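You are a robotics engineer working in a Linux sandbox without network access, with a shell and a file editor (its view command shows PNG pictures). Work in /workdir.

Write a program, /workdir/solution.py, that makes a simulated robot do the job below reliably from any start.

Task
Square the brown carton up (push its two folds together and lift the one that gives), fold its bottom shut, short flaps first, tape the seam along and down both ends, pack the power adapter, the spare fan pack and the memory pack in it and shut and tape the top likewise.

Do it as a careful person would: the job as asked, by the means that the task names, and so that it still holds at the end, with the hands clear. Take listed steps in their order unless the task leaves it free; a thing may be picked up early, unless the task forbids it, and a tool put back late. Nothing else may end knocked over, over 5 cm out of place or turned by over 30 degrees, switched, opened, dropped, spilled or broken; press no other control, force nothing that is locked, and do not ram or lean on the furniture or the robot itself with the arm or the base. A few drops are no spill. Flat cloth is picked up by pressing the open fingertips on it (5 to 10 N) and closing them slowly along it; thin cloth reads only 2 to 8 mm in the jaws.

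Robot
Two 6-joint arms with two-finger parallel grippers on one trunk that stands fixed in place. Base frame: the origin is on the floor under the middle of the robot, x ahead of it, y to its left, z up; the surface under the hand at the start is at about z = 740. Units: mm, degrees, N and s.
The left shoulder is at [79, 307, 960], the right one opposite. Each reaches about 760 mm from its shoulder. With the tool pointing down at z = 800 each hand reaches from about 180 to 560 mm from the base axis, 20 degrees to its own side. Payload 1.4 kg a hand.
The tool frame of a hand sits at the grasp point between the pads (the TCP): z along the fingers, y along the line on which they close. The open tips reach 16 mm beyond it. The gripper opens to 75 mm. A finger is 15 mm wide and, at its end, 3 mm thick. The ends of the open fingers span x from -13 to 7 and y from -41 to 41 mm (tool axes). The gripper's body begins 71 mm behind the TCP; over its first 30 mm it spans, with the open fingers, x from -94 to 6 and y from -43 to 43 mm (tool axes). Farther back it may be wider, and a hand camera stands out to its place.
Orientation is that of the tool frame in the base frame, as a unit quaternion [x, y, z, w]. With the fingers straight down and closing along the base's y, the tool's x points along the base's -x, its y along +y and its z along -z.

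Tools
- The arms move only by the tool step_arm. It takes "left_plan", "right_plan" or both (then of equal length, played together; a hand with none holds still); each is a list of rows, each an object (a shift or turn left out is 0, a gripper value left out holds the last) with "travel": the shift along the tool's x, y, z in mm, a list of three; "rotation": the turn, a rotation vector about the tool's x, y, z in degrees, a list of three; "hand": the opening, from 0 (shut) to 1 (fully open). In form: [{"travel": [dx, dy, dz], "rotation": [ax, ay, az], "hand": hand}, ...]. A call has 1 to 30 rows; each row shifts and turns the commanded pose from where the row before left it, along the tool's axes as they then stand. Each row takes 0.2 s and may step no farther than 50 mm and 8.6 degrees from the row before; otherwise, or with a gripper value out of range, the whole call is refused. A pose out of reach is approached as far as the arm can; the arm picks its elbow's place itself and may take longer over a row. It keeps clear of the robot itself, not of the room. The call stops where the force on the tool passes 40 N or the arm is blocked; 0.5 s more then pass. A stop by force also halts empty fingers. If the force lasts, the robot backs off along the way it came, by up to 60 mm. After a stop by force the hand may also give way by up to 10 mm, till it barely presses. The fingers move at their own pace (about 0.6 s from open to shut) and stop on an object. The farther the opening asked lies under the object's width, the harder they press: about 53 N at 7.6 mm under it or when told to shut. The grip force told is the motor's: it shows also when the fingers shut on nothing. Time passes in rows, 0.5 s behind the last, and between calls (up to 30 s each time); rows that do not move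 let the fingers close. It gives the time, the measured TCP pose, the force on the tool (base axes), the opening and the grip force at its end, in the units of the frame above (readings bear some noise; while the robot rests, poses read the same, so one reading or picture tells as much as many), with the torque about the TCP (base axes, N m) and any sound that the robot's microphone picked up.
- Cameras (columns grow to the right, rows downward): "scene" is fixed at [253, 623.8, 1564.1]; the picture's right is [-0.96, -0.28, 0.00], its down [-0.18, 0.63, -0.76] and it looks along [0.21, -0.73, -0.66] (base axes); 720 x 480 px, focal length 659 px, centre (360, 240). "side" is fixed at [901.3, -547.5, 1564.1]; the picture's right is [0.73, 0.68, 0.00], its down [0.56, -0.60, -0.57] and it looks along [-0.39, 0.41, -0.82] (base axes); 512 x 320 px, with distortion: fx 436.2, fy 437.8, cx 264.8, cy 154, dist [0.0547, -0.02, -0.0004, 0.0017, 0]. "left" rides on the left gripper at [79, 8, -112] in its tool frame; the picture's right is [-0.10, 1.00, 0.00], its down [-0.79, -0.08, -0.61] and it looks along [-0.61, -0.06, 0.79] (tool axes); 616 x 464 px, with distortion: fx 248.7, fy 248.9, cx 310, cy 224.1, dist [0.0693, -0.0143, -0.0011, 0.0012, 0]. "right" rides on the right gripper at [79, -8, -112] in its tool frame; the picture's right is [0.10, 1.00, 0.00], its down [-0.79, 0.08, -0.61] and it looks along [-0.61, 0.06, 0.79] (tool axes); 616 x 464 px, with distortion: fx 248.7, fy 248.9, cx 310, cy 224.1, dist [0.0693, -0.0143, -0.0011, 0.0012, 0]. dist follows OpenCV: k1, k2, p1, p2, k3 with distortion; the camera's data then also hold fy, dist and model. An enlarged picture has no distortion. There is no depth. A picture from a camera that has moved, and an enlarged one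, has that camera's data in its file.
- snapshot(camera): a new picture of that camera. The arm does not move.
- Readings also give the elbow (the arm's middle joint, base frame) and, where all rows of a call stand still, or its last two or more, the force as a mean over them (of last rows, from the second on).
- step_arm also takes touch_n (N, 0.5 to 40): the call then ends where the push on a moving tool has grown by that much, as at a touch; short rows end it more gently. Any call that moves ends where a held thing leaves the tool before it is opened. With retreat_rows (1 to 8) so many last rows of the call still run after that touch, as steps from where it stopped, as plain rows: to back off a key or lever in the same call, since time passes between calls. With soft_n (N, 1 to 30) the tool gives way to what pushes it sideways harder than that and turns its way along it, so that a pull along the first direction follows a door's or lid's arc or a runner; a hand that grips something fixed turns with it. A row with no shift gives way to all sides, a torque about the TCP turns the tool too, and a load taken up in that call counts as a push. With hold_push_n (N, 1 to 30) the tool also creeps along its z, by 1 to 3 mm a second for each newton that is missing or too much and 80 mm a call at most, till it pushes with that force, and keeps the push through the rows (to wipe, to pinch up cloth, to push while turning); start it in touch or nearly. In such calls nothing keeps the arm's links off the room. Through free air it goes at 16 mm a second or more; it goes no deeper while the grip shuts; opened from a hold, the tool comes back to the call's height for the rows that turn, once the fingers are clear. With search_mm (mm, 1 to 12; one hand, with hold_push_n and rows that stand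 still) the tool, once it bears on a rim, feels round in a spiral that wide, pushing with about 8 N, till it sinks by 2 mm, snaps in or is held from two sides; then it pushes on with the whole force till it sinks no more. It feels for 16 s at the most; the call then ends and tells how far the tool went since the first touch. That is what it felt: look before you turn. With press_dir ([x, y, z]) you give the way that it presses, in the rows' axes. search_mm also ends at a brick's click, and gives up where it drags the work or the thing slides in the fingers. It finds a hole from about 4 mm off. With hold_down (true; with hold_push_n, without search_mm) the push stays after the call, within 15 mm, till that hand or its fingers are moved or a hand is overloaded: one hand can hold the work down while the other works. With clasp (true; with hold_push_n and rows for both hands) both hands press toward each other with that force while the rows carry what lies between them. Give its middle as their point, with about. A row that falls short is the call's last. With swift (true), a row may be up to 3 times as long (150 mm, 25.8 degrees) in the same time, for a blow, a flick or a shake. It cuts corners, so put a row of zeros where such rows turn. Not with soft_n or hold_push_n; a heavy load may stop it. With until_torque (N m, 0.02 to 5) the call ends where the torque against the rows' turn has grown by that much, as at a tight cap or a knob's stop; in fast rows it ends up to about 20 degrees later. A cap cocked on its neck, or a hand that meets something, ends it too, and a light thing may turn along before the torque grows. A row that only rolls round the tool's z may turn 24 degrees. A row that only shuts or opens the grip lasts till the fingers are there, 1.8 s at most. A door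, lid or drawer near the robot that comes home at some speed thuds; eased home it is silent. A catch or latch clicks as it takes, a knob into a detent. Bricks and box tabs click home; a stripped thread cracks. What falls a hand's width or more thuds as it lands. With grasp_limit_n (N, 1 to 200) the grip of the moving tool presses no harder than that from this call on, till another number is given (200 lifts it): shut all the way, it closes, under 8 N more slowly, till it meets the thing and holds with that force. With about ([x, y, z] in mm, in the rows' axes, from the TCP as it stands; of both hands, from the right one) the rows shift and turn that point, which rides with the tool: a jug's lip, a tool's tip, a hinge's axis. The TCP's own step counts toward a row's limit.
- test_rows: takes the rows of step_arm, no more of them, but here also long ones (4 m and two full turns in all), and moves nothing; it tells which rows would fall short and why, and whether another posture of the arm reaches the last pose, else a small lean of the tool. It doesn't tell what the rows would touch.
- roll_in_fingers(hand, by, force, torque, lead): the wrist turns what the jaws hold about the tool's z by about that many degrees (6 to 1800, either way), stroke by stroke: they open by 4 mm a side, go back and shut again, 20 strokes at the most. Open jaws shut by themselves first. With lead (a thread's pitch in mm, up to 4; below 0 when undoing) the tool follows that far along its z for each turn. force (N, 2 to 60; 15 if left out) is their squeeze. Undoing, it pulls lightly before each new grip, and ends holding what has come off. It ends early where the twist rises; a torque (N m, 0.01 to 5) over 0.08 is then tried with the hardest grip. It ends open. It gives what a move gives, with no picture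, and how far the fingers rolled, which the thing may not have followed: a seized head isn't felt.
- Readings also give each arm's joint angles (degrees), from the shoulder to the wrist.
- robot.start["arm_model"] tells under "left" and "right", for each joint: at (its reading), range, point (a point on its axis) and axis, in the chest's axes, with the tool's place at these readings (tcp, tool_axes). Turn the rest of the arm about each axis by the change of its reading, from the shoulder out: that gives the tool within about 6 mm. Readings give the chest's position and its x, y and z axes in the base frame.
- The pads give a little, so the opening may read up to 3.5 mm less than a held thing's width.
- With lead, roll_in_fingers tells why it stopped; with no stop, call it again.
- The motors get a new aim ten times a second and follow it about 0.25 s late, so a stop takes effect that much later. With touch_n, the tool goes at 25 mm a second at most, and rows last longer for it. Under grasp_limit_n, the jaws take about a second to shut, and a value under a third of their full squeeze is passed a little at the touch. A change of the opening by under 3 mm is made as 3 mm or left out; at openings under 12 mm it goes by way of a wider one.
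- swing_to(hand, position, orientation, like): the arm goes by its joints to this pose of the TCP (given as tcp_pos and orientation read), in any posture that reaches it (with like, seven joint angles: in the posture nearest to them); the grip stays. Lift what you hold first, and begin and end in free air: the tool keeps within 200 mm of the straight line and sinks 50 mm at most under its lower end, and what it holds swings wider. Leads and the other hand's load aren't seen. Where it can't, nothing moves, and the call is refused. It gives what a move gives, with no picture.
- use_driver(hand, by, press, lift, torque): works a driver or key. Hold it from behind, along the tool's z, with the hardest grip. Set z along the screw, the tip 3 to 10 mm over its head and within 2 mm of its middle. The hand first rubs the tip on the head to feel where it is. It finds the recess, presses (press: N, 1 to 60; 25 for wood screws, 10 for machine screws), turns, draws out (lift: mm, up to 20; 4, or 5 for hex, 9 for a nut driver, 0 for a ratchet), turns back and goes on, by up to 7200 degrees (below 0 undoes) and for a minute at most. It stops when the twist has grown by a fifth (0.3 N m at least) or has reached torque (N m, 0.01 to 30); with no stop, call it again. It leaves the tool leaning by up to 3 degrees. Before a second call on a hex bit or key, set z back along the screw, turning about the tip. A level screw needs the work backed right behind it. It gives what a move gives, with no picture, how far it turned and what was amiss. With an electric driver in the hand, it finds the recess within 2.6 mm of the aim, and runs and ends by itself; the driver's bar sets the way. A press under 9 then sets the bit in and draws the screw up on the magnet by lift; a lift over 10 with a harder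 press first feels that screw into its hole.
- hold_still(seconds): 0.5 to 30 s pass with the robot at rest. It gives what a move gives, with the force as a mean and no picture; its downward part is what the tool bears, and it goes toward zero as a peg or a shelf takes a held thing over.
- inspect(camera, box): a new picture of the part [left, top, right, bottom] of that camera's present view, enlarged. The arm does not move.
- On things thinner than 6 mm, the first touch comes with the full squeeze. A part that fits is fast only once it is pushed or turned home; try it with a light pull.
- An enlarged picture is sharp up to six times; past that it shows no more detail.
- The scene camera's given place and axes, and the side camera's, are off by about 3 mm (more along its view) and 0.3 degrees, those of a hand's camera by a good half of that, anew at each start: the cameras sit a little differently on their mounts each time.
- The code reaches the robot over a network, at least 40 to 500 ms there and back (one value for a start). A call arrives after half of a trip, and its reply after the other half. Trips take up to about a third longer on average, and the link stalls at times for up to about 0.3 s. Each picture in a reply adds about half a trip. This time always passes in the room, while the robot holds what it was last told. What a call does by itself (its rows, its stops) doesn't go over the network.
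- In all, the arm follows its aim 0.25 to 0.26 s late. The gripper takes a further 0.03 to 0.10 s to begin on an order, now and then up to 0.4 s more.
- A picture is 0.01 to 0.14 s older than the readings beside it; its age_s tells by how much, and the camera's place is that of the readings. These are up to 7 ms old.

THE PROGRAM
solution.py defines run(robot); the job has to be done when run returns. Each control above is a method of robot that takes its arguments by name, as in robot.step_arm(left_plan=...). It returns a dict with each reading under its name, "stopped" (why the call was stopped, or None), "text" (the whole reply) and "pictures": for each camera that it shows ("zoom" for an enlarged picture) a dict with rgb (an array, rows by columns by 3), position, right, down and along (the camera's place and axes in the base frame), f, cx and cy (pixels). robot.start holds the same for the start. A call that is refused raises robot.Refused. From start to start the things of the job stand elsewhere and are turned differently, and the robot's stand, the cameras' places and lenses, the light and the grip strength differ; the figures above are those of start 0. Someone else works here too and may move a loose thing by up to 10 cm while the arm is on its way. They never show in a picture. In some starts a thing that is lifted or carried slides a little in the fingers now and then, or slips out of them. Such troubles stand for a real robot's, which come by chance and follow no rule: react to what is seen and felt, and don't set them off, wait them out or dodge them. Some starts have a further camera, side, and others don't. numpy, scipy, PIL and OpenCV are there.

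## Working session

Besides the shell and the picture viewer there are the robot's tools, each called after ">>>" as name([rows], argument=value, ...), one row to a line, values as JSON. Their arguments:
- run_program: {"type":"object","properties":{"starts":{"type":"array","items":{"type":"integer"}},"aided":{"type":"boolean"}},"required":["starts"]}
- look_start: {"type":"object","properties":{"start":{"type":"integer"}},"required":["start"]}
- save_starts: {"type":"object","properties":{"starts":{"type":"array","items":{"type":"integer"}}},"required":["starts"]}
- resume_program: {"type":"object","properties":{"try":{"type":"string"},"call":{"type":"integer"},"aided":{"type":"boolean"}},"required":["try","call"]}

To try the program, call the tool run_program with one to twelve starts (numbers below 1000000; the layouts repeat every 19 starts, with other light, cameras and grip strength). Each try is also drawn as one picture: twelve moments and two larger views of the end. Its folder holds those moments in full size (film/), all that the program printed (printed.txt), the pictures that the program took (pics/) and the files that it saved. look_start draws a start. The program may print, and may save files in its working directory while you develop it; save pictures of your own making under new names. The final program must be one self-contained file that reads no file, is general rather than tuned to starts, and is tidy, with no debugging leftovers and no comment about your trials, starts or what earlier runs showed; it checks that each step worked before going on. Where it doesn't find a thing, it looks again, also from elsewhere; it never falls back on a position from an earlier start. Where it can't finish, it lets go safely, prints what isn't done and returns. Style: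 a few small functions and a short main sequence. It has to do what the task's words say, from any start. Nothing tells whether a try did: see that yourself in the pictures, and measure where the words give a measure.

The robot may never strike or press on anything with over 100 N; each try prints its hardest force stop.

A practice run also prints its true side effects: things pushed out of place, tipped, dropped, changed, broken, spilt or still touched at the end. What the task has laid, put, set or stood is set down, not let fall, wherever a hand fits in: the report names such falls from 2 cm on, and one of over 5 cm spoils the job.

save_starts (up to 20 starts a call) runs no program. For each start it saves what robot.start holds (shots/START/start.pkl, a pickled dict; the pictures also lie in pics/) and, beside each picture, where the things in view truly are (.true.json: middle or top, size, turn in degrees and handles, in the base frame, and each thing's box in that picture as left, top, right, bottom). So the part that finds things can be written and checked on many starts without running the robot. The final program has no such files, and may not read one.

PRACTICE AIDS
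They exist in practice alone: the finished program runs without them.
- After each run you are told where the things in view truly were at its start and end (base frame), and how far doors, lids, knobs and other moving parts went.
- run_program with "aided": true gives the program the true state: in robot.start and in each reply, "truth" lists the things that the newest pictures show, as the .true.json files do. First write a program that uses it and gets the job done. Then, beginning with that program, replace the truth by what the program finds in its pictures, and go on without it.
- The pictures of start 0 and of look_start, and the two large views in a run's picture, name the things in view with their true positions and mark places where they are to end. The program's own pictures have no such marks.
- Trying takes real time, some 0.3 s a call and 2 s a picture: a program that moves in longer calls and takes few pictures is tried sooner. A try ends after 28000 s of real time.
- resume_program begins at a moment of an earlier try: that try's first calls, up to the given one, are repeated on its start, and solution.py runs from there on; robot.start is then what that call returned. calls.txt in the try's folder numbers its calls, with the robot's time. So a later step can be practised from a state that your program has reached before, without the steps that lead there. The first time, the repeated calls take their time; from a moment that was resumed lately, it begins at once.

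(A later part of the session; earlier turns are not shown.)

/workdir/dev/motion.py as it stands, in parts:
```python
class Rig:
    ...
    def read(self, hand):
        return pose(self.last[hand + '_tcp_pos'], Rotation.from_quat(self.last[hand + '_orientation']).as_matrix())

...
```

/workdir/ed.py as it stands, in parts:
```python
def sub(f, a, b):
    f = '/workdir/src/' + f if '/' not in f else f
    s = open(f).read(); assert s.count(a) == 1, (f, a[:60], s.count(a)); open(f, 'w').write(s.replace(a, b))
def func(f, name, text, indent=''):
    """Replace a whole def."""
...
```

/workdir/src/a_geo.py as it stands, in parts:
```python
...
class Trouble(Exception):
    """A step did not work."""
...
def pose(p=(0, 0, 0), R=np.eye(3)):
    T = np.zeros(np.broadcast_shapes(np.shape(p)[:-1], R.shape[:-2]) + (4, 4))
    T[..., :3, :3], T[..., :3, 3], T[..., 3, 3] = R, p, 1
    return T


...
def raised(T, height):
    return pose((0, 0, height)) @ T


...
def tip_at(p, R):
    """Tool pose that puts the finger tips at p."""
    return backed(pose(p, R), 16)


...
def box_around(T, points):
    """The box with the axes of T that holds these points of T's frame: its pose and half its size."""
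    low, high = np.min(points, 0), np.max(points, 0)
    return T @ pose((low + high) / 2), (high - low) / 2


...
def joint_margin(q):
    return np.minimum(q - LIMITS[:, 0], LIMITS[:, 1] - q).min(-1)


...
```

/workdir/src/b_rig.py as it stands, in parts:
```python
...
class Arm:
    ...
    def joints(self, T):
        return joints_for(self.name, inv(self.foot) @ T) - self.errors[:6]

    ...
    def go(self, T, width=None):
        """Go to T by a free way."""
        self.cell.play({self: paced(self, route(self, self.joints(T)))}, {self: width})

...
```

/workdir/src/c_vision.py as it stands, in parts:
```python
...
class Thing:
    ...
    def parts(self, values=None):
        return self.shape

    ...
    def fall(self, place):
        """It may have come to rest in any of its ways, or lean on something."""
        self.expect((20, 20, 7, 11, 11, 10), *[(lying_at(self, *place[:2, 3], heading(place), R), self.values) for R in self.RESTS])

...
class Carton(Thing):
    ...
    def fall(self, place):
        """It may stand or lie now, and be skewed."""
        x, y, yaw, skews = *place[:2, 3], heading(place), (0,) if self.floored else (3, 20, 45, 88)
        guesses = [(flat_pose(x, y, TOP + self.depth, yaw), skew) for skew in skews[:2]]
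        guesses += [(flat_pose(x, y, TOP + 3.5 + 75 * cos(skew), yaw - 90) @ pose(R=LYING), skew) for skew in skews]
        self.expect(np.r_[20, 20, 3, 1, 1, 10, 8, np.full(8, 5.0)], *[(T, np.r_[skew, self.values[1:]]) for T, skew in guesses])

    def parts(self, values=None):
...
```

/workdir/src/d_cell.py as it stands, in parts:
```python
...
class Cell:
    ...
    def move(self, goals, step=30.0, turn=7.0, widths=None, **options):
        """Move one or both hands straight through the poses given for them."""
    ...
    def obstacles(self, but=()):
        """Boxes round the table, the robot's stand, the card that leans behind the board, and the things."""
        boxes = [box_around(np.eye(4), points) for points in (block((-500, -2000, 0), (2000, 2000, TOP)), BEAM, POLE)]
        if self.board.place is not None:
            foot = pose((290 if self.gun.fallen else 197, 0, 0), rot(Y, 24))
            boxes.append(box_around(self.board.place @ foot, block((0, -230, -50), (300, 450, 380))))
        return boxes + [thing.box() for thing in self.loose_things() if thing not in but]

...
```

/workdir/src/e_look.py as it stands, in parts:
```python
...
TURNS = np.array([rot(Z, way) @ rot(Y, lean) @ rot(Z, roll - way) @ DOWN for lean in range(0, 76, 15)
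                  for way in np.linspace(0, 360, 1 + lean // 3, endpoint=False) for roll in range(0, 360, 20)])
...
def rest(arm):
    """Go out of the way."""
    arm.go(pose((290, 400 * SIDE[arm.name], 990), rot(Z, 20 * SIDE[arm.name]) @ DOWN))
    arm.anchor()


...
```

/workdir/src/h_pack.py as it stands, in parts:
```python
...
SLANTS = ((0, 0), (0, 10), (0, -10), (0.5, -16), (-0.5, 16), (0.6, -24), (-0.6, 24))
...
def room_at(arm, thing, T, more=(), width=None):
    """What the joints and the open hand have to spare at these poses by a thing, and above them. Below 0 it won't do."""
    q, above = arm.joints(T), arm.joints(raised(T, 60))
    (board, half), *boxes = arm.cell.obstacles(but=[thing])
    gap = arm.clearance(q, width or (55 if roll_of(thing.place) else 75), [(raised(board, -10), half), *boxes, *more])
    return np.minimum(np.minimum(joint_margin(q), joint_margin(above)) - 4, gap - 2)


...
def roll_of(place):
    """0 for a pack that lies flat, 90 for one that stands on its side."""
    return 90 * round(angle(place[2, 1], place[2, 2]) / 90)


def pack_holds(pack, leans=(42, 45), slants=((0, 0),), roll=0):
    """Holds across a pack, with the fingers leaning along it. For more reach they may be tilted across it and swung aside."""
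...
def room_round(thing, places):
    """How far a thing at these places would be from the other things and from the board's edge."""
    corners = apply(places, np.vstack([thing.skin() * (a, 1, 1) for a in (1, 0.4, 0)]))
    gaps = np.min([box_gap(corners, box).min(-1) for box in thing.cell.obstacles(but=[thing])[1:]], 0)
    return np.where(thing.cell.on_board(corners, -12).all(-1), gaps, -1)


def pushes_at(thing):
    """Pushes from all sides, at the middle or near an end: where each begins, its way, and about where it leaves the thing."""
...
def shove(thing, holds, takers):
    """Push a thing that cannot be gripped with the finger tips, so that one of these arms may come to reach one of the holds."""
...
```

```bash
cd /workdir && cat src/h_pack.py
```

```text
# ---------------------------------------------------------------- carrying things, and packing

SLANTS = ((0, 0), (0, 10), (0, -10), (0.5, -16), (-0.5, 16), (0.6, -24), (-0.6, 24))
BERTHS = {'power adapter': (37, 0, 20), 'fan pack': (-29, 0, -20), 'memory pack': (-22, 26, -12)}


def room_at(arm, thing, T, more=(), width=None):
    """What the joints and the open hand have to spare at these poses by a thing, and above them. Below 0 it won't do."""
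    q, above = arm.joints(T), arm.joints(raised(T, 60))
    (board, half), *boxes = arm.cell.obstacles(but=[thing])
    gap = arm.clearance(q, width or (55 if roll_of(thing.place) else 75), [(raised(board, -10), half), *boxes, *more])
    return np.minimum(np.minimum(joint_margin(q), joint_margin(above)) - 4, gap - 2)


def take(arm, thing, choose_hold, width, thickness, force, away=raised):
    """Grip a thing that lies on the board, by the hold that choose_hold() gives, and lift it a little."""
    approach(thing, width, lambda: {arm: away(thing.place @ choose_hold(), 60)})
    hold = choose_hold()
    T = thing.place @ hold
    arm.move(away(T, 38), step=15)
    arm.move(T, step=8)
    arm.stay(8, 0, grasp_limit_n=force)
    if not -5 < arm.width - thickness < 4 + 25 * math.hypot(hold[0, 1], hold[2, 1]):
        arm.stay(4, width)
        arm.move(away(T, 60), step=12)
        raise Trouble(f'the {thing.name} is not gripped')
    arm.source = thing.place
    arm.carry(thing, hold)
    arm.move(raised(T, 15), step=6, turn=4)


def let_go(arm, width):
    T = arm.aim
    arm.held.expect(np.r_[4, 4, 1, 0.4, 0.4, 3], (arm.place @ inv(arm.hold), arm.held.values))
    arm.carry(None)
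    arm.move(T, step=15, turn=5)
    arm.stay(5, width)


def put(arm, place, width, away=raised):
    """Lay what a hand holds on the board."""
    thing, T = arm.held, place @ arm.hold
    arm.move(raised(T, 15), step=15, turn=4)
    arm.move(raised(T, -1), step=5)
    let_go(arm, width)
    thing.place = lying_at(thing, *thing.place[:2, 3], heading(thing.place))
    arm.move(away(T, 60), step=15)


def put_back(arm):
    """Lay what a hand holds where it came from. If it has slid in the jaws, the reach may ask for a turn or a nearer place."""
    places = np.array([nudged(arm.source, np.r_[x, 0, 0, 0, 0, turn]) for x in (0, -50) for turn in (0, 20, -20, 45, -45, 90, -90)])
    spare = joint_margin(arm.joints(np.array([places, raised(places, 60)]) @ arm.hold)).min(0)
    place = places[np.minimum(spare, 2).argmax()]
    arm.go(raised(place @ arm.hold, 60))
    put(arm, place, min(arm.width + 30, 75))


def size_of(pack, roll=0):
    return np.abs(rot(X, roll) @ (2 * pack.skin().max(0)))


def roll_of(place):
    """0 for a pack that lies flat, 90 for one that stands on its side."""
    return 90 * round(angle(place[2, 1], place[2, 2]) / 90)


def pack_holds(pack, leans=(42, 45), slants=((0, 0),), roll=0):
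    """Holds across a pack, with the fingers leaning along it. For more reach they may be tilted across it and swung aside."""
    length, width, height = size_of(pack, roll)
    deep = 24 if roll else height
    return np.array([pose(R=rot(X, -roll)) @ pose((0, 0, max((width / 2 + 14) * abs(sin(tilt * deep)) - 3, 0)), rot(Z, end + swing) @ rot(X, tilt * deep))
                     @ pose((length / 2 - 28 if swing else 40 - length / 2, 0, height / 2 - deep + 5 + 16 * cos(a)), aim((-sin(a), 0, -cos(a)), X))
                     for tilt, swing in slants for a in leans for end in (0, 180)])


def shifting_holds(arm, pack):
    """The plainest holds by which a hand can take a pack where it lies."""
    holds = pack_holds(pack, (8, 16, 0, 24, -8, 32, -16, 40, -24, 46), SLANTS, roll_of(pack.place))
    room = room_at(arm, pack, pack.place @ holds)
    return holds[room > np.clip(room.max() - 2, -3, 0)][:16]


def best_hold(arm, pack, holds, *places):
    """The first of the holds that leaves most to spare at all these places."""
    room = np.min([room_at(arm, pack, place @ holds) for place in places], 0) if len(holds) else [-1]
    if max(room) < -3:
        raise Trouble(f'the {pack.name} lies where it cannot be gripped')
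    return holds[np.argmax(np.minimum(room, 6))]


def packable(pack, place, spare=3):
    """Whether the left hand can take a pack from there as it must go into the carton."""
    carton = box_around(station(pack.cell), CORNERS * (120, 90, 121))
    return roll_of(place) == 0 and room_at(pack.cell.left, pack, place @ pack_holds(pack), [carton]).max() > spare


def hemmed_in(pack, place):
    """How many of the packs could not be packed if this one lay there."""
    here, pack.place = pack.place, place
    count = sum(not packable(other, other.place) for other in pack.cell.packs)
    pack.place = here
    return count


def in_the_way(pack, places):
    """How far a pack at these places would reach in where the carton is to be opened, or to be stood and turned over."""
    cell, carton = pack.cell, pack.cell.carton
    zones = [box_around(station(cell), block((-135, -115, -400), (135, 150, 0)))]
    if carton.lies:
        zones.append(box_around(under(carton), block((-125, -330, -200), (125, 165, 200))))
    rim = np.vstack([pack.skin(), pack.skin() * (0, 1, 1)])
    return -np.min([box_gap(apply(places, rim), zone).min(-1) for zone in zones], 0)


def room_round(thing, places):
    """How far a thing at these places would be from the other things and from the board's edge."""
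    corners = apply(places, np.vstack([thing.skin() * (a, 1, 1) for a in (1, 0.4, 0)]))
    gaps = np.min([box_gap(corners, box).min(-1) for box in thing.cell.obstacles(but=[thing])[1:]], 0)
    return np.where(thing.cell.on_board(corners, -12).all(-1), gaps, -1)


def pushes_at(thing):
    """Pushes from all sides, at the middle or near an end: where each begins, its way, and about where it leaves the thing."""
    corners = apply(thing.place, thing.parts()[0])
    middle = corners.mean(0)
    for R, share in itertools.product(rot(Z, np.arange(0, 360, 20)), (0, 0.6, -0.6)):
        ahead, across, _ = ((corners - middle) @ R).T
        aside = share * across.max()
        yield middle + R @ (ahead.min() - 20, aside, 0), R[:, 0], nudged(thing.place, np.r_[(55 - abs(aside)) * R[:, 0], 0, 0, -aside])


def shove(thing, holds, takers):
    """Push a thing that cannot be gripped with the finger tips, so that one of these arms may come to reach one of the holds."""
    cell, pushes = thing.cell, list(pushes_at(thing))
    places, boxes = np.array([place for *_, place in pushes]), [box_around(thing.place, part) for part in thing.parts()] + cell.obstacles()[:1]
    T = places[:, None] @ holds
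    spare = np.max([np.where(T[..., 2, 2] < -0.3, joint_margin(arm.joints(T)), -np.inf).max(1) for arm in takers], 0)
    worth = np.minimum(spare, 25) + np.minimum(room_round(thing, places), 40) / 2
    for arm in cell.arms.values():
        rest(arm)
    for k, arm in itertools.product(np.argsort(-worth)[:27], cell.arms.values()):
        start, way, place = pushes[k]
        T = tip_at(start, TURNS)
        T = T[joint_margin(arm.joints(np.array([T, pose(80 * way) @ T]))).min(0) > 6]
        room = np.minimum(room_at(arm, thing, T, boxes, 1), room_at(arm, thing, pose(80 * way) @ T, width=1)) if len(T) else [0]
        if max(room) > 2:
            T = T[np.argmax(np.minimum(room, 6) - 2 * T[:, 2, 2])]
            arm.go(raised(T, 70), 0)
            arm.move(*[pose(along * way + up * Z) @ T for along, up in ((0, 0), (80, 0), (65, 10), (65, 70))], step=8)
            thing.fall(place)
            rest(arm)
            return
    raise Trouble(f'the {thing.name} lies out of reach')


def parking(arm, pack, holds):
    """The best free place to which a hand can shift a pack by one of these holds, so that all can be packed; or None."""
    cell, here = pack.cell, pack.place
    x, y, turn = (a.ravel() for a in np.meshgrid(np.arange(-150, 151, 25), np.arange(60, 411, 25), np.arange(-90, 91, 15)))
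    places = lying_at(pack, x + cell.board.place[0, 3], y + cell.board.place[1, 3], heading(here) + turn)
    gaps, spare = room_round(pack, places), joint_margin(cell.left.joints(places[:, None] @ pack_holds(pack))).max(1)
    cost = np.linalg.norm(places[:, :2, 3] - here[:2, 3], axis=1) + np.abs(turn) + 6 * np.maximum(45 - gaps, 0)
    cost += 6 * np.maximum(45 - spare, 0) + 30 * np.maximum(in_the_way(pack, places) + 12, 0) * (arm is cell.left)
    allowed = (gaps > 15) & (joint_margin(arm.joints(places[:, None] @ holds)) > 8).any(1)
    best = [k for k in sorted(np.flatnonzero(allowed), key=cost.__getitem__)[:150] if room_at(arm, pack, places[k] @ holds).max() > 3]
    return places[min(best, key=lambda k: cost[k] + 250 * hemmed_in(pack, places[k]))] if best else None


def park(pack):
    """Shift a pack to a better place, if a hand can, and look where it lies then. One on its side is let go aslant, to sink down flat."""
    cell, roll = pack.cell, roll_of(pack.place)
    width, flat = size_of(pack, roll)[1], lying_at(pack, 0, 0)
    for arm, tilt in itertools.product((cell.left, cell.right), (roll - 48, roll + 48) if roll else (0,)):
        if arm is cell.right:
            rest(cell.left)
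        holds, aslant = shifting_holds(arm, pack), inv(flat) @ lying_at(pack, 0, 0, 0, rot(X, tilt))
        place = parking(arm, pack, aslant @ holds)
        if place is not None:
            take(arm, pack, lambda: best_hold(arm, pack, holds, pack.place, place @ aslant), width + 25, width, 18)
            arm.move(raised(pack.place @ arm.hold, 48), step=20)
            arm.go(raised(place @ aslant @ arm.hold, 48))
            put(arm, place @ aslant, width + 25, backed if roll else raised)
            break
    rest(cell.right)
    find(cell.left, pack, 280)


def make_room(cell):
    """Shift the packs that lie in the carton's way, or so that they could not be packed from there."""
    for pack in cell.packs * 3:
        if pack.fallen:
            find(cell.left, pack, 280)
        if in_the_way(pack, pack.place) > 0 or not packable(pack, pack.place):
            park(pack)
    if max(in_the_way(pack, pack.place) for pack in cell.packs) > 25:
        raise Trouble("a pack lies in the carton's way")


def stow(cell, pack):
    """Lay a pack in the open carton, well away from the left flap. The hand goes in aslant, with its camera."""
    arm, carton = cell.left, cell.carton
    (length, width, height), (side, floor, tilt) = size_of(pack), BERTHS[pack.name]
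    take(arm, pack, lambda: best_hold(arm, pack, pack_holds(pack), pack.place), width + 25, width, 18)
    berth = pose((length / 2 - 101, side, floor - 41 + (height * cos(tilt) + width * abs(sin(tilt))) / 2), rot(X, tilt))
    inside = berth @ pack_holds(pack, [45])[0]
    way = [pose((x, y, z), inside[:3, :3]) for x, y, z in ((40, side / 2, 165), (-25, side / 2, 142), (-59, side / 2, 110), (-59, side, floor + 15))]
    arm.move(raised(arm.aim, 40), step=15)
    approach(carton, None, lambda: {arm: carton.place @ way[0]})
    arm.move(*[carton.place @ T for T in way[1:]], step=12)
    arm.move(carton.place @ inside, step=6)
    let_go(arm, width + 12)
    arm.move(*[carton.place @ T for T in way[::-1]], step=12)


def lies_inside(pack):
    """Whether a look down into the carton shows the pack's colour there, and not just card in the shade."""
    cell, spots = pack.cell, lattice(range(-106, 107, 4), range(-72, 73, 4), -15)
    for aside in (0, 0.25, -0.25):
        view = find(cell.left, cell.carton, 330, cell.carton.place[:3, :3] @ (-abs(aside), aside, -1), 2 * SURE)
        cell.single_out(view, pack)
        pixels = view.project(apply(cell.carton.place, spots))
        colours = sample(view.rgb, pixels).reshape(-1, 3)
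        unlike_card = np.ptp(np.log((colours + 8) / (commonest(colours) + 8)), axis=1) > 0.2
        area = 16 * (unlike_card & (sample(pack.colours(view)[1] * view.inside, pixels).ravel() > 0.3)).sum()
        if area > 0.2 * np.prod(size_of(pack)[:2]):
            return True
    return False


def pack_in(cell, name):
    pack, = (pack for pack in cell.packs if pack.name == name)
    for _ in range(4):
        if box_gap(pack.place[:3, 3], cell.carton.box()) < 10 and lies_inside(pack):
            cell.packs.remove(pack)
            return
        recentre(cell)
        find(cell.left, pack, 280)
        for shifted in [pack, pack, *cell.packs]:
            if not packable(pack, pack.place):
                park(shifted)
        if packable(pack, pack.place, -3):
            stow(cell, pack)
        else:
            shove(pack, pack_holds(pack, (8, 24, 40), SLANTS, roll_of(pack.place)), cell.arms.values())
    raise Trouble(f'the {name} does not end up in the carton')
```

```bash
cd /workdir && sed -n 1,110p src/i_tape.py && cat dev/t25.py dev/t43.py dev/x8.py
```

```text
# ---------------------------------------------------------------- taping

def gun_holds(leans, side):
    return np.array([tip_at((-50, -17.5, -14), aim((sin(a), 0, -cos(a)), side * X)) for a in leans])


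WORKING_HOLD = gun_holds([18], 1)
TURNING_HOLDS = np.vstack([gun_holds((25, 15, 33, 40), -1), gun_holds((18, 5, 30), 1)])
ROLLS = np.arange(0, 360, 10)
LAYING_TILTS = [rot(Y, min(21 * sin(roll), 0)) @ rot(X, roll) for roll in (0, -12, 12, -25, 25, -40, 40, -55, -90, -100, 180)]


def rolled_holds(rolls):
    """Holds all round the gun's handle."""
    holds = np.vstack([gun_holds(range(-50, 61, 10), side) for side in (1, -1)])
    return np.vstack([pose((0, -17.5, 0), rot(X, roll)) @ pose((-8, 17.5, 6)) @ holds for roll in rolls])


def laying(cell, holds):
    """Which of these holds, the earlier the better, can lay the gun on the board with its hub most nearly upward, and where."""
    arm, gun, home = cell.right, cell.gun, cell.gun_home
    x, y, turn = (a.ravel() for a in np.meshgrid((-100, -60, -20), (0, 50, 100), range(-180, 180, 20)))
    for tilt in LAYING_TILTS:
        places = lying_at(gun, home[0, 3] + x, home[1, 3] + y, heading(home) + turn, tilt)
        T = places[:, None] @ holds
        room = np.minimum(joint_margin(arm.joints(np.array([T, backed(T, 60)]))).min(0) - 4, room_round(gun, places)[:, None] - 15)
        if (room > 0).any():
            room[room > 0] = np.minimum(room[room > 0], room_at(arm, gun, T[room > 0], cell.obstacles()[:1], 58))
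        if (room > 0).any():
            score = np.minimum(room, 10) - 1000 * (room <= 0) - (np.abs(turn) + 2 * x - y)[:, None] / 20 - np.arange(len(holds)) / 5
            k, best = np.unravel_index(score.argmax(), score.shape)
            return best, places[k]
    return None, None


def right_gun(cell):
    """Take the fallen gun by its handle and roll it toward its proper side. Let go aslant, it sinks down on that side.

    The jaws may meet the handle askew: they turn it till its nearest faces lie between them."""
    arm, gun, grips, seats = cell.right, cell.gun, rolled_holds(ROLLS), rolled_holds(90 * np.round(ROLLS / 90))
    ground = box_around(np.eye(4), block((0, -2000, 0), (2000, 2000, apply(gun.place, np.vstack(gun.parts()))[:, 2].min() - 3)))
    T = gun.place @ grips
    room = np.minimum(room_at(arm, gun, T, [ground, box_around(gun.place, gun.parts()[0])], 58), joint_margin(arm.joints(backed(T, 60))) - 4)
    order = np.argsort(rows_between(grips, seats, 100, 4) - np.minimum(room, 10))
    order = order[room[order] > np.clip(room.max() - 5, -4, 2)][:150]
    best, place = laying(cell, seats[order])
    if place is None:
        shove(gun, grips, [arm])
        return
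    take(arm, gun, lambda: grips[order[best]], 58, 23, 200, backed)
    arm.carry(gun, seats[order[best]])
    arm.move(raised(arm.aim, 45), step=12)
    arm.go(raised(place @ arm.hold, 50))
    put(arm, place, 70, backed)
    gun.fall(place)


def shift_gun(cell, place):
    """Lay the gun in another place, or as far toward it as the wrist can turn it at one go, or else wherever the hand can."""
    arm, gun = cell.right, cell.gun
    for share in (1, 0.7, 0.4):
        goal = between(gun.place, place, share)
        if np.minimum(room_at(arm, gun, gun.place @ TURNING_HOLDS), room_at(arm, gun, goal @ TURNING_HOLDS)).max() > 2:
            take(arm, gun, lambda: best_hold(arm, gun, TURNING_HOLDS, gun.place, goal), 55, 23, 200)
            put(arm, goal, 55)
            return
    right_gun(cell)


def handy_place(cell):
    """The nearest place for the gun from which the right hand can take it in the hold for taping."""
    arm, gun, here = cell.right, cell.gun, cell.gun.place
    x, y, turn = (a.ravel() for a in np.meshgrid(np.arange(-120, 31, 15), np.arange(-40, 61, 20), np.arange(0, 91, 6)))
    places = flat_pose(here[0, 3] + x, here[1, 3] + y, here[2, 3], heading(here) + turn)
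    skin = apply(places, gun.skin())
    gaps = np.min([box_gap(skin, box).min(-1) for box in cell.obstacles(but=[gun])[1:]], 0)
    room = np.minimum(room_at(arm, gun, places @ WORKING_HOLD[0]), np.max([room_at(arm, gun, places @ hold) for hold in TURNING_HOLDS], 0))
    cost = np.hypot(x, y) + turn + 15 * np.maximum(10 - room, 0) + 5 * np.maximum(60 - gaps, 0) + 500 * ~cell.on_board(places[:, :3, 3], 70)
    return places[cost.argmin()]


def take_gun(cell):
    arm, gun = cell.right, cell.gun
    if gun.fallen:
        return_gun(cell)
    find(arm, gun, 300)
    if cell.gun_home is None:
        cell.gun_home = gun.place
    if room_at(arm, gun, gun.place @ WORKING_HOLD).max() < 2:
        shift_gun(cell, handy_place(cell))
        find(arm, gun, 300)
    take(arm, gun, lambda: best_hold(arm, gun, WORKING_HOLD, gun.place), 55, 23, 200)
    arm.move(raised(arm.aim, 45), step=12)


def roller_at(arm, point, nose, force=(0, 0, 0)):
    """The aim with which the gun's roller pushes at a point of the carton's frame, with the gun's nose down by an angle."""
    C, R = arm.cell.carton.place, rot(Z, 180) @ rot(Y, nose) @ rot(X, 90)
    return arm.pushing(C @ pose(point - R @ ROLLER, R) @ arm.hold, C[:3, :3] @ force, apply(inv(arm.hold), ROLLER))


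def hold_long_flaps(cell):
    """The left fingers straddle the seam near its end and press both long flaps shut. The gun waits by the other end."""
    arm, R = cell.left, aim((-1, 0, -1.2), -Z)
    approach(cell.carton, 72, lambda: {arm: at(arm, R, (70, 0, 145)), cell.right: roller_at(cell.right, (-170, 0, 27 if cell.carton.floored else 5), 96)})
    if not check_hold(cell.right):
        cell.gun.fallen = True
        raise Trouble('the tape gun has slid in the jaws')
"""t25.py: righting a fallen gun on the ideal robot, from random places"""
import sys; args=sys.argv[1:]; sys.argv=['x']
exec(open('/workdir/dev/t9.py').read().split('_parking=parking')[0])
check_hold=lambda a:True
_put=put
def put(arm,place,width,away=raised):
    hold=arm.hold; _put(arm,place,width,away); t=np.degrees(np.arccos(min(place[2,2],1))); c=arm.cell
    c.notes+=f' [{"roll" if away is backed else "shift"} {t:.0f} y{heading(place):.0f} h{np.degrees(np.arctan2(hold[1,2],-hold[2,2])):.0f}]'
    c.next=lying_at(c.gun,*place[:2,3],heading(place),np.eye(3) if t<65 else Gun.RESTS[2] if t<120 else Gun.RESTS[1])
_shove=shove
def shove(p,*a):
    P=p.place; _shove(p,*a); c=p.cell; d=0.65*(p.place[:2,3]-P[:2,3]); c.next=nudged(P,np.r_[d,0,0,0,c.dice.normal(0,10)+0.3*((heading(p.place)-heading(P)+180)%360-180)]); c.notes+=f' S{d[0]:.0f},{d[1]:.0f}'
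def one(k):
    r=np.random.default_rng(k); s=k%19; c=ideal_cell(s); c.notes=''; c.next=None
    survey(c); c.gun_home=c.gun.place; c.carton.values=np.r_[0,90,87,52,50,np.zeros(4)]; c.carton.place=station(c); c.packs=[]
    see=c.see
    def see2(view,thing,near=None,reach=0):
        if thing is c.gun and c.next is not None: thing.place,c.next=c.next,None
        return see(view,thing)
    c.see=see2
    a=r.choice([0,0,1,1,2,3,4])
    while True:
        P=lying_at(c.gun,c.board.place[0,3]+r.uniform(-120,240),r.uniform(-520,0),r.uniform(-180,180),Gun.RESTS[a])
        if box_gap(apply(P,c.gun.skin()),c.carton.box()).min()>5: break
    c.gun.place=P; c.gun.fallen=True; t0=time.time()
    try:
        try: return_gun(c)
        except Trouble: c.notes+=' T'; return_gun(c)
        e='OK'
    except Trouble as x: e=f'{x} {[f.name for f in traceback.extract_tb(x.__traceback__)[2:5]]}'
    h=apply(P,(-50,-18,0))
    return f'{k} a{a} handle {h[0]:.0f},{h[1]:.0f} y{heading(P):.0f}{c.notes} {e} {time.time()-t0:.0f}s'
if __name__=='__main__':
    import multiprocessing as mp
    with mp.Pool(2) as p:
        for r in p.imap(one,list(map(int,args)) if args else range(40)): print(r)
"""t43.py n0 n1 | = k...: random pack places; only the planning of make_room and pack_in"""
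import sys,os; args=sys.argv[1:]; sys.argv=['x']
exec(open('/workdir/dev/t9.py').read().split('_parking=parking')[0])
exec(os.environ.get('VAR',''))
def setup(s):
    c=ideal_cell(s); survey(c); return c
_find,_rest=find,rest
def take(arm,thing,ch,*a):
    ch(); h=ch(); arm.source=thing.place; arm.held,arm.hold=thing,h
def put(arm,place,*a):
    t=arm.held; r=t.cell.r; arm.held=None
    t.place=lying_at(t,*(place[:2,3]+r.normal(0,3.5,2)),heading(place)+r.normal(0,1.5)); t.cell.notes+=f' {arm.name[0]}{t.name[0]}{place[0,3]:.0f},{place[1,3]:.0f}'; t.cell.n+=1
    if t.cell.n==t.cell.slip_at: jolt(t,90)
def jolt(p,far):
    c=p.cell; r=c.r
    for _ in range(200):
        w=r.uniform(0,360); P=lying_at(p,*(p.place[:2,3]+r.uniform(0.3,1)*far*np.r_[cos(w),sin(w)]),heading(p.place)+r.normal(0,30))
        if room_round(p,P[None])[0]>5: p.place=P; c.notes+=f' !{p.name[0]}{P[0,3]:.0f},{P[1,3]:.0f}'; return
_shove=shove
def shove(p,*a):
    P=p.place; _shove(p,*a); r=p.cell.r; p.place=lying_at(p,*(0.2*P[:2,3]+0.8*p.place[:2,3]),heading(p.place)+r.normal(0,12)); p.cell.notes+=f' S{p.place[0,3]:.0f},{p.place[1,3]:.0f},{heading(p.place)-heading(P):.0f}'
def stow(c,p):
    best_hold(c.left,p,pack_holds(p),p.place); p.place=c.carton.place; c.notes+=' IN'
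def tries(c,f,*a):
    for k in range(7):
        try: f(c,*a); return
        except Trouble as e: err=e; c.notes+=' T'; c.left.held=c.right.held=None
    raise err
def one(k):
    global find,rest
    r=np.random.default_rng(k); s=k%19 if k<1000 else (9,16,9,6,0,16,9,14,3,5)[k%10]; find,rest=_find,_rest; g=Arm.go,Arm.move; c=setup(s); t0=time.time()
    find=rest=Arm.go=Arm.move=lambda *a,**k:None
    if k>=1000: c.left.correct(r.normal(size=17)*np.array(Arm.SPREAD))
    c.r,c.notes,c.n,c.slip_at=r,'',0,r.integers(0,4)
    if c.slip_at==0 or r.random()<0.3: jolt(c.packs[r.integers(3)],100)
    try:
        tries(c,make_room); c.notes+=' |'
        c.carton.values=np.r_[0,np.zeros(4),np.full(4,90.)]; c.carton.place=nudged(station(c),np.r_[r.normal(0,6,2),0,0,0,r.normal(0,1.5)])
        for n in BERTHS: tries(c,pack_in,n)
        e='OK'
    except Trouble as x: e=f'FAIL {x}'
    Arm.go,Arm.move=g
    return f'{k} L{s} n{c.n} {e} {time.time()-t0:.0f}s {c.notes[:170]}'
if __name__=='__main__':
    import multiprocessing as mp
    with mp.Pool(2) as p:
        for r in p.imap(one,range(int(args[0]),int(args[1])) if args[0]!='=' else list(map(int,args[1:]))): print(r,flush=True)

def pull(c, thing, goal):
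    before = thing.place
    shove(thing, goal)
    want = thing.place
    find(c.right if thing is c.gun else c.left, thing, 300)
    print(thing.name, 'from', ints(before[:2, 3]), round(heading(before)), 'meant', ints(want[:2, 3]), 'got', ints(thing.place[:3, 3]), round(heading(thing.place)))
def run(robot):
    steps(begin(robot), ('surveyed', survey), ('a', lambda c: pull(c, c.packs[1], (420, 130))), ('b', lambda c: pull(c, c.packs[2], (420, 130))),
          ('c', lambda c: pull(c, c.gun, (400, -600))), ('d', lambda c: pull(c, c.gun, (400, -600))))
```

```bash
cd /workdir && cat src/j_main.py && cat src/d_cell.py && wc -l src/*.py && nproc
```

```text
# ---------------------------------------------------------------- the job

def draw_back(arm):
    """Set down what a hand holds, and lift the hand clear."""
    above = arm.eased(raised(backed(arm.place, 25), 60), margin=4)
    if arm.pressing:
        arm.lift_off(above)
    elif arm.held is arm.cell.carton:
        set_down(arm, station(arm.cell))
    elif arm.held:
        arm.move(above, step=12)
        put_back(arm)
    else:
        if arm.cell.last[arm.name + '_grip_force'] > 5 and arm.width > 1.5:
            arm.stay(4, arm.width + 30)
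        arm.move(above, step=12)


def withdraw(cell):
    """Bring both hands to rest, empty."""
    for action, arm in itertools.product((draw_back, rest), (cell.left, cell.right)):
        for _ in range(3):
            with contextlib.suppress(Trouble):
                action(arm)
                break


def attempt(cell, step, *arguments, tries=7):
    """Do a step; after trouble draw back, look at the carton and take the step up again. Tells whether it was done."""
    for count in range(tries):
        try:
            if count and step is not survey:
                look_at_flaps(cell)
            step(cell, *arguments)
            return True
        except Trouble as trouble:
            print(f'Trouble: {trouble}.')
            withdraw(cell)
    return False


STEPS = [('find the things', survey), ('make room', make_room), ('square the carton up', set_up),
         ('fold its bottom shut', shut_flaps), ('tape its bottom', tape), ('turn it over', turn_over),
         *[(f'pack the {name}', pack_in, name) for name in BERTHS],
         ('fold its top shut', shut_flaps), ('tape its top', tape)]


def run(robot):
    cell, left_to_do = Cell(robot), list(STEPS)
    while left_to_do and attempt(cell, *left_to_do[0][1:]):
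        left_to_do.pop(0)
    if cell.gun_home is not None and not attempt(cell, return_gun):
        left_to_do.append(('put the tape gun back',))
    withdraw(cell)
    print('Not done: ' + ', '.join(step[0] for step in left_to_do) + '.' if left_to_do else 'The carton is packed and taped.')


# ---------------------------------------------------------------- the work cell

BOARD_SHAPE = [block((-180, y, -1), (180, y + 220, 0)) for y in (-440, -220, 0, 220)]
PACKS = (('fan pack', blue_colours, (85, 56, 26)), ('power adapter', black_colours, (108, 46, 30)), ('memory pack', green_colours, (92, 44, 20)))
FELL_SHORT = r'(\w+) hand out of reach.*?row (\d+).*?short by ([\d.]+) mm'
RAN_EMPTY = r'row (\d+) \((\w+).*left the tool'


class Cell:
    """The robot and the things before it."""

    def __init__(self, robot):
        self.robot, self.last, self.gun_home = robot, robot.start, None
        self.dice = np.random.default_rng(0)
        self.arms = {name: Arm(self, name) for name in SIDE}
        self.left, self.right, self.scene = self.arms['left'], self.arms['right'], SceneCamera()
        self.board = Thing(self, 'board', board_colours, BOARD_SHAPE, range(-12, 13, 4))
        self.carton, self.gun = Carton(self), Gun(self)
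        self.packs = [Thing(self, name, colours, [CORNERS * size / 2], range(0, 180, 15), 1.0) for name, colours, size in PACKS]
        self.belief = Belief()
        for eye in (self.left, self.right, self.scene):
            self.belief.reset(eye, eye.SPREAD)
        for thing in [self.board, self.carton, self.gun] + self.packs:
            self.belief.reset(thing, np.r_[FOUND, np.full(len(thing.values), 2.0)])

    def send(self, paths, widths, options):
        """One call of the robot. It ends at a row that falls short, and after a stop both arms aim at where they are."""
        aims = {arm: arm.aims(path) for arm, path in paths.items()}
        try:
            self.last = self.robot.step_arm(**{arm.name + '_plan': plan_for(aims[arm], widths.get(arm)) for arm in aims}, **options)
        except self.robot.Refused as refusal:
            raise Trouble(f'a move was refused: {refusal}')
        short = {name: (int(row), float(lack)) for name, row, lack in re.findall(FELL_SHORT, self.last['text'])}
        row = min([row for row, _ in short.values()], default=-1)
        for arm, T in aims.items():
            share = short[arm.name][1] / (math.dist(T[row, :3, 3], T[row - 1, :3, 3]) + 0.01) if arm.name in short else 0
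            arm.was_told(between(T[row], T[row - 1], min(share, 1)))
        for arm in self.arms.values() if self.last['stopped'] else ():
            arm.was_told(arm.reading)
        return self.last['stopped'] or ('out of reach' if short else '')

    def play(self, paths, widths, **options):
        """Run equally long paths of joint angles, one set a row. A stop is trouble, unless it only tells that jaws ran empty as meant."""
        if joint_margin(np.array(list(paths.values()))).min() < 0:
            raise Trouble('a hand cannot reach its aim')
        first = 0
        while first < len(next(iter(paths.values()))):
            stop = self.send({arm: path[first:first + 30] for arm, path in paths.items()}, widths, options)
            emptied = re.search(RAN_EMPTY, stop)
            for arm in self.arms.values():
                if arm.held and (emptied and emptied[2] == arm.name or arm.held is not self.carton and arm.width < 8):
                    arm.lose_hold()
            if stop and not emptied:
                raise Trouble(f'a move was stopped: {stop}')
            first += int(emptied[1]) - 1 if emptied else 30

    def move(self, goals, step=30.0, turn=7.0, widths=None, **options):
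        """Move one or both hands straight through the poses given for them."""
        paths = {arm: [arm.aim] for arm in goals}
        for poses in zip(*goals.values()):
            legs = [(path, path[-1], T) for path, T in zip(paths.values(), poses)]
            rows = int(max(rows_between(A, B, step, turn) for _, A, B in legs)) + 1
            for path, A, B in legs:
                path += [between(A, B, (k + 1) / rows) for k in range(rows)]
        self.play({arm: arm.joints(np.array(path[1:])) for arm, path in paths.items()}, widths or {}, **options)

    def loose_things(self):
        held = [arm.held for arm in self.arms.values()]
        return [thing for thing in [self.carton, self.gun] + self.packs if thing.place is not None and thing not in held]

    def obstacles(self, but=()):
        """Boxes round the table, the robot's stand, the card that leans behind the board, and the things."""
        boxes = [box_around(np.eye(4), points) for points in (block((-500, -2000, 0), (2000, 2000, TOP)), BEAM, POLE)]
        if self.board.place is not None:
            foot = pose((290 if self.gun.fallen else 197, 0, 0), rot(Y, 24))
            boxes.append(box_around(self.board.place @ foot, block((0, -230, -50), (300, 450, 380))))
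        return boxes + [thing.box() for thing in self.loose_things() if thing not in but]

    def on_board(self, points, margin):
        if self.board.place is None:
            return np.ones(np.shape(points)[:-1], bool)
        return (np.abs(apply(inv(self.board.place), points)[..., :2]) < (180 - margin, 440 - margin)).all(-1)

    def view(self, eye):
        self.last = {**self.last, **self.robot.snapshot(camera=eye.name)}
        return self.prepared(eye, self.last['pictures'][eye.name])

    def prepared(self, eye, picture):
        """The view of a picture, with the robot marked in it and the board's colour taken from it."""
        view = View(eye, picture)
        view.hide(BEAM, 2)
        for arm in self.arms.values():
            view.hide_arm(arm)
            if arm.held is not None:
                arm.held.place = arm.place @ inv(arm.hold)
        view.inside = view.free
        return view

    def single_out(self, view, thing):
        view.free = view.inside.copy()
        for other in [self.carton] if thing is self.gun else [self.carton, self.gun] + self.packs:
            if other is not thing and other.place is not None:
                view.hide(apply(other.place, other.skin()), 3)
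        if self.board.place is not None:
            pixels = view.project(apply(self.board.place, lattice(range(-160, 161, 16), range(-420, 421, 20), 0)))
            colours = sample(view.rgb, pixels)[sample(view.free, pixels) > 0.99]
            if len(colours) > 10:
                view.ground = commonest(colours)

    def see(self, view, thing, near=None, reach=160):
        """Measure a thing in a view, and search round about if it is not clearly where it was believed.

        Returns how far off the thing may still be, as seen from that camera: without bound if it was not seen."""
        self.single_out(view, thing)
        guesses = [] if thing.place is None else [(thing.place, thing.values)] + thing.guesses
        fits = self.belief.best_fits(view, thing, guesses)
        if reach and (not fits or thing.guesses and fits[0][0].share < 0.9):
            before = self.belief.covariance.copy()
            self.belief.loosen(thing, FOUND)
            fits = self.belief.best_fits(view, thing, [fit[1:] for fit in fits] + [
                (T, values) for place, values in guesses or [(near, thing.values)]
                for T in likely_places(view, thing, place if near is None or thing.guesses else near, values, reach)]) or fits
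            if not fits:
                self.belief.covariance = before
        if not fits:
            return math.inf
        (fit, thing.place, thing.values), *rivals = fits
        self.belief.update(view, thing, fit)
        rivals = [(nudged(place, rival.change), values + rival.change[6:]) for rival, place, values in rivals]
        thing.guesses = [rival for rival in rivals if thing.offset(*rival) > 25][:3]
        x, y, *_, yaw = np.diag(fit.covariance)[:6]
        return math.sqrt(x + y + yaw * (thing.radius / 57) ** 2)
   216 src/a_geo.py
   219 src/b_rig.py
   390 src/c_vision.py
   134 src/d_cell.py
   153 src/e_look.py
   136 src/f_square.py
    85 src/f_turn.py
   143 src/g_flaps.py
   248 src/h_pack.py
   204 src/i_tape.py
    57 src/j_main.py
   151 src/z_dbg.py
  2136 total
2
```

```bash
cd /workdir && cat ed.py && python3 - <<'E'
exec(open('ed.py').read())
func('src/h_pack.py','shove','''def shove(thing, worth_at):
    """Push a thing that cannot be gripped with the finger tips, toward a place that is free and worth much."""
    cell, pushes = thing.cell, list(pushes_at(thing))
    places, boxes = np.array([place for *_, place in pushes]), [box_around(thing.place, part) for part in thing.parts()] + cell.obstacles()[:1]
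    worth = worth_at(places) + 2 * np.minimum(room_round(thing, places), 25)
    for arm in cell.arms.values():
        rest(arm)
    for k, arm in itertools.product(np.argsort(-worth)[:27], cell.arms.values()):
        start, way, place = pushes[k]
        T = tip_at(start, TURNS)
        T = T[joint_margin(arm.joints(np.array([T, pose(80 * way) @ T]))).min(0) > 6]
        room = np.minimum(room_at(arm, thing, T, boxes, 1), room_at(arm, thing, pose(80 * way) @ T, width=1)) if len(T) else [0]
        if max(room) > 2:
            T = T[np.argmax(np.minimum(room, 6) - 2 * T[:, 2, 2])]
            arm.go(raised(T, 70), 0)
            arm.move(*[pose(along * way + up * Z) @ T for along, up in ((0, 0), (80, 0), (65, 10), (65, 70))], step=8)
            thing.fall(place)
            rest(arm)
            return
    raise Trouble(f'the {thing.name} lies out of reach')


def reach_at(pack, places):
    """What the joints of the better placed arm would have to spare, were it to take a pack from these places."""
    T = places[:, None] @ pack_holds(pack, (8, 24, 40), SLANTS, roll_of(pack.place))
    return np.minimum(np.max([joint_margin(arm.joints(T)).max(1) for arm in pack.cell.arms.values()], 0), 25)
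''')
sub('src/h_pack.py',"shove(pack, pack_holds(pack, (8, 24, 40), SLANTS, roll_of(pack.place)), cell.arms.values())","shove(pack, lambda places: 3 * reach_at(pack, places))")
sub('src/i_tape.py',"shove(gun, grips, [arm])","shove(gun, lambda places: -np.linalg.norm(places[:, :3, 3] - cell.gun_home[:3, 3] + 120 * X, axis=1))")
E
export OMP_NUM_THREADS=1; time python3 dev/t43.py = 180 1021 1081 1096; time timeout 500 python3 dev/t25.py 1 9 19 28 32 36 38 47 52 62 70 73 74 82 89 96 100 109 116
```

```text
def sub(f, a, b):
    f = '/workdir/src/' + f if '/' not in f else f
    s = open(f).read(); assert s.count(a) == 1, (f, a[:60], s.count(a)); open(f, 'w').write(s.replace(a, b))
def func(f, name, text, indent=''):
    """Replace a whole def."""
    import re
    f = '/workdir/src/' + f
    L = open(f).read().split('\n')
    i = [k for k, l in enumerate(L) if l.startswith(f'{indent}def {name}(')]; assert len(i) == 1, (name, i); i = i[0]
    j = i + 1
    while j < len(L) and (L[j] == '' or L[j].startswith(indent + ' ')): j += 1
    while L[j - 1] == '': j -= 1
    L[i:j] = text.strip('\n').split('\n') if text.strip() else []
    open(f, 'w').write(re.sub(r'\n{4,}', '\n\n\n', '\n'.join(L)))
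180 L9 n6 OK 12s  !p719,44 lf506,127 lm656,152 lm631,152 | lf531,102 lm631,152 S724,70,8 lp406,127 IN IN IN
1021 L16 n5 OK 11s  !p605,36 lf654,130 !f680,107 lp404,130 lm579,180 | IN lm579,180 S659,115,-26 lf629,80 IN IN
1081 L16 n21 FAIL the power adapter lies out of reach 65s  !p692,38 lf654,155 | lf654,155 lm504,155 S670,-0,-10 lf654,155 lm504,155 S673,-16,35 lf654,155 lm504,155 S667,-48,21 lf654,155 lm504,155 S675,-91,-4 T lf654,155 lm504,15
1096 L9 n15 FAIL the power adapter lies out of reach 45s  !p709,-106 lf431,127 | lf406,127 lm656,127 T lf406,127 lm656,152 T lf406,127 lm656,152 T lf406,127 lm656,152 T lf406,127 lm656,152 T lf406,127 lm656,152 T lf406,127 lm65
1 a1 handle 724,-478 y162 S15,0 S15,0 S15,0 S15,0 S15,0 [roll 26 y-54 h90] [shift 0 y6 h0] T OK 5s
9 a1 handle 712,-94 y130 S-3,-15 T the tape gun lies out of reach ['right_gun', 'shove', 'shove'] 6s
19 a2 handle 767,-358 y-158 S19,0 S17,0 [roll 99 y-74 h180] [roll 26 y-74 h90] [shift 0 y6 h0] OK 4s
28 a2 handle 807,-111 y-168 S-15,6 T the tape gun lies out of reach ['right_gun', 'shove', 'shove'] 4s
32 a4 handle 677,-14 y168 S13,5 S15,0 S36,0 S13,0 S13,0 S13,0 S13,0 T S13,0 S13,0 S10,8 S-3,15 S-3,15 S-18,-31 S13,0 the tape gun is not back in its place [] 13s
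36 a1 handle 483,-248 y13 S15,0 [roll 180 y-54 h180] [roll 99 y-54 h180] [roll 26 y-34 h90] [shift 0 y6 h0] OK 4s
38 a0 handle 761,-533 y121 S11,10 S3,14 S3,14 S11,10 S3,15 [roll 25 y66 h-90] [shift 0 y6 h0] T OK 5s
47 a0 handle 736,-233 y-143 S14,5 S15,0 [roll 0 y66 h0] [shift 0 y6 h0] OK 2s
52 a4 handle 540,5 y-37 S14,-5 [roll 90 y-74 h90] [roll 26 y-74 h90] [shift 0 y6 h0] OK 6s
62 a1 handle 654,-61 y-76 S14,5 S14,5 S14,5 S14,5 S14,5 T the tape gun lies out of reach ['right_gun', 'shove', 'shove'] 7s
70 a2 handle 689,-364 y167 S22,0 S20,0 S21,0 S21,0 S16,6 S2,13 S2,13 T S2,14 S17,0 S2,12 S10,9 S13,0 S13,0 S10,8 the tape gun is not back in its place [] 11s
73 a3 handle 591,-385 y175 S24,0 S23,0 S2,13 S-6,35 S2,14 S3,15 S2,14 T S6,11 S17,0 S17,0 S16,0 S2,14 S6,35 S13,0 the tape gun is not back in its place [] 11s
74 a0 handle 586,-62 y100 S-36,0 S36,0 S36,0 S36,0 S36,0 S36,0 S15,0 T S11,9 S3,14 the tape gun lies out of reach ['right_gun', 'shove', 'shove'] 11s
82 a3 handle 645,-413 y173 S36,0 S19,0 S17,0 S17,0 S17,0 S17,0 S12,4 T S12,4 S6,11 the tape gun lies out of reach ['right_gun', 'shove', 'shove'] 8s
89 a4 handle 592,-100 y100 S36,0 [roll 0 y66 h0] [shift 0 y6 h0] OK 2s
96 a3 handle 691,0 y-96 S9,16 S13,0 S-12,-4 S27,-23 S18,-31 T the tape gun lies out of reach ['right_gun', 'shove', 'shove'] 8s
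100 a3 handle 640,-357 y-165 S-15,5 [roll 25 y126 h-90] [shift 0 y42 h0] [shift 0 y6 h0] OK 3s
109 a1 handle 684,-78 y-61 S15,0 S15,0 S14,5 S3,14 T the tape gun lies out of reach ['right_gun', 'shove', 'shove'] 5s
116 a0 handle 609,-20 y162 S36,0 S36,0 S15,0 S15,0 S15,0 S15,0 S11,9 T S7,13 the tape gun lies out of reach ['right_gun', 'shove', 'shove'] 9sTraceback (most recent call last):
  File "<stdin>", line 2, in <module>
  File "<string>", line 8, in func
FileNotFoundError: [Errno 2] No such file or directory: '/workdir/src/src/h_pack.py'

real	1m19.281s
user	2m17.664s
sys	0m0.177s

real	1m20.074s
user	2m31.157s
sys	0m1.064s
```

```bash
cd /workdir && python3 - <<'E'
exec(open('ed.py').read())
func('h_pack.py','shove','''def shove(thing, worth_at):
    """Push a thing that cannot be gripped with the finger tips, toward a place that is free and worth much."""
    cell, pushes = thing.cell, list(pushes_at(thing))
    places, boxes = np.array([place for *_, place in pushes]), [box_around(thing.place, part) for part in thing.parts()] + cell.obstacles()[:1]
    worth = worth_at(places) + 2 * np.minimum(room_round(thing, places), 25)
    for arm in cell.arms.values():
        rest(arm)
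    for k, arm in itertools.product(np.argsort(-worth)[:27], cell.arms.values()):
        start, way, place = pushes[k]
        T = tip_at(start, TURNS)
        T = T[joint_margin(arm.joints(np.array([T, pose(80 * way) @ T]))).min(0) > 6]
        room = np.minimum(room_at(arm, thing, T, boxes, 1), room_at(arm, thing, pose(80 * way) @ T, width=1)) if len(T) else [0]
        if max(room) > 2:
            T = T[np.argmax(np.minimum(room, 6) - 2 * T[:, 2, 2])]
            arm.go(raised(T, 70), 0)
            arm.move(*[pose(along * way + up * Z) @ T for along, up in ((0, 0), (80, 0), (65, 10), (65, 70))], step=8)
            thing.fall(place)
            rest(arm)
            return
    raise Trouble(f'the {thing.name} lies out of reach')


def reach_at(pack, places):
    """What the joints of the better placed arm would have to spare, were it to take a pack from these places."""
    T = places[:, None] @ pack_holds(pack, (8, 24, 40), SLANTS, roll_of(pack.place))
    return np.minimum(np.max([joint_margin(arm.joints(T)).max(1) for arm in pack.cell.arms.values()], 0), 25)
''')
sub('h_pack.py',"shove(pack, pack_holds(pack, (8, 24, 40), SLANTS, roll_of(pack.place)), cell.arms.values())","shove(pack, lambda places: 3 * reach_at(pack, places))")
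sub('i_tape.py',"shove(gun, grips, [arm])","shove(gun, lambda places: -np.linalg.norm(places[:, :3, 3] - cell.gun_home[:3, 3] + 120 * X, axis=1))")
E
export OMP_NUM_THREADS=1; time python3 dev/t43.py = 180 1021 1081 1096; time timeout 500 python3 dev/t25.py 1 9 19 28 32 36 38 47 52 62 70 73 74 82 89 96 100 109 116
```

```text
180 L9 n6 OK 12s  !p719,44 lf506,127 lm656,152 lm631,152 | lf531,102 lm631,152 S724,70,8 lp406,127 IN IN IN
1021 L16 n5 OK 11s  !p605,36 lf654,130 !f680,107 lp404,130 lm579,180 | IN lm579,180 S659,115,-26 lf629,80 IN IN
1081 L16 n7 OK 14s  !p692,38 lf654,155 | lf654,155 lm504,155 S670,-0,-10 lf654,155 lm504,155 S652,-0,32 lp604,55 lp604,55 IN IN IN
1096 L9 n15 FAIL the power adapter lies out of reach 42s  !p709,-106 lf431,127 | lf406,127 lm656,127 T lf406,127 lm656,152 T lf406,127 lm656,152 T lf406,127 lm656,152 T lf406,127 lm656,152 T lf406,127 lm656,152 T lf406,127 lm65
1 a1 handle 724,-478 y162 S-27,-23 S-27,-23 [roll 26 y146 h90] [shift 0 y48 h0] [shift 0 y6 h0] OK 3s
9 a1 handle 712,-94 y130 S-18,-31 S6,-35 [roll 26 y-54 h90] [shift 0 y6 h0] OK 3s
19 a2 handle 767,-358 y-158 S-18,-31 [roll 99 y-74 h180] [roll 26 y-74 h90] [shift 0 y6 h0] OK 3s
28 a2 handle 807,-111 y-168 S-15,6 T the tape gun lies out of reach ['right_gun', 'shove', 'shove'] 4s
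32 a4 handle 677,-14 y168 S-18,-31 S-18,-31 S-18,-31 S2,-13 S-2,-12 S2,-14 [roll 0 y66 h-0] T [shift 0 y6 h0] OK 8s
36 a1 handle 483,-248 y13 S-11,-9 S-7,-13 [roll 99 y-54 h180] [roll 26 y-34 h90] [shift 0 y6 h0] OK 5s
38 a0 handle 761,-533 y121 S-14,-5 S-27,-23 S-27,-23 S-27,-23 S-27,-23 S-15,0 S-27,-23 T S-15,0 S-27,-23 [roll 0 y66 h0] [shift 0 y6 h0] OK 8s
47 a0 handle 736,-233 y-143 S6,-35 S6,-35 S-6,-35 S-6,-35 S-6,-35 [roll 0 y66 h0] [shift 0 y6 h0] T OK 5s
52 a4 handle 540,5 y-37 S14,-5 [roll 90 y-74 h90] [roll 26 y-74 h90] [shift 0 y6 h0] OK 5s
62 a1 handle 654,-61 y-76 T the tape gun lies out of reach ['right_gun', 'shove', 'shove'] 4s
70 a2 handle 689,-364 y167 S-34,-12 S-27,-23 S-34,-12 [roll 0 y66 h0] [shift 0 y6 h0] OK 3s
73 a3 handle 591,-385 y175 S-6,-35 S-6,-35 S-6,-35 [roll 25 y86 h-90] [shift 0 y30 h0] [shift 0 y6 h0] OK 4s
74 a0 handle 586,-62 y100 S-6,-35 S-6,-35 S6,-35 S18,-31 [roll 0 y66 h-0] [shift 0 y6 h0] OK 5s
82 a3 handle 645,-413 y173 S-27,-23 S-27,-23 S-27,-23 S-27,-23 [roll 25 y86 h-90] [shift 0 y30 h0] [shift 0 y6 h0] T OK 5s
89 a4 handle 592,-100 y100 S27,-23 [roll 0 y66 h0] [shift 0 y6 h0] OK 2s
96 a3 handle 691,0 y-96 S-6,-35 S-18,-31 S-6,-35 S-15,-5 S-36,0 S-36,0 S-18,-7 T S-17,-14 S-14,-11 [roll 25 y126 h-90] [shift 0 y42 h0] [shift 0 y6 h0] OK 11s
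100 a3 handle 640,-357 y-165 S-15,5 [roll 25 y126 h-90] [shift 0 y42 h0] [shift 0 y6 h0] OK 2s
109 a1 handle 684,-78 y-61 T the tape gun lies out of reach ['right_gun', 'shove', 'shove'] 3s
116 a0 handle 609,-20 y162 S-18,-31 S-18,-31 S-7,-13 S-3,-14 S3,-14 T the tape gun lies out of reach ['right_gun', 'shove', 'shove'] 16s
real	0m58.276s
user	1m24.575s
sys	0m0.164s

real	1m11.993s
user	2m6.492s
sys	0m0.727s
```

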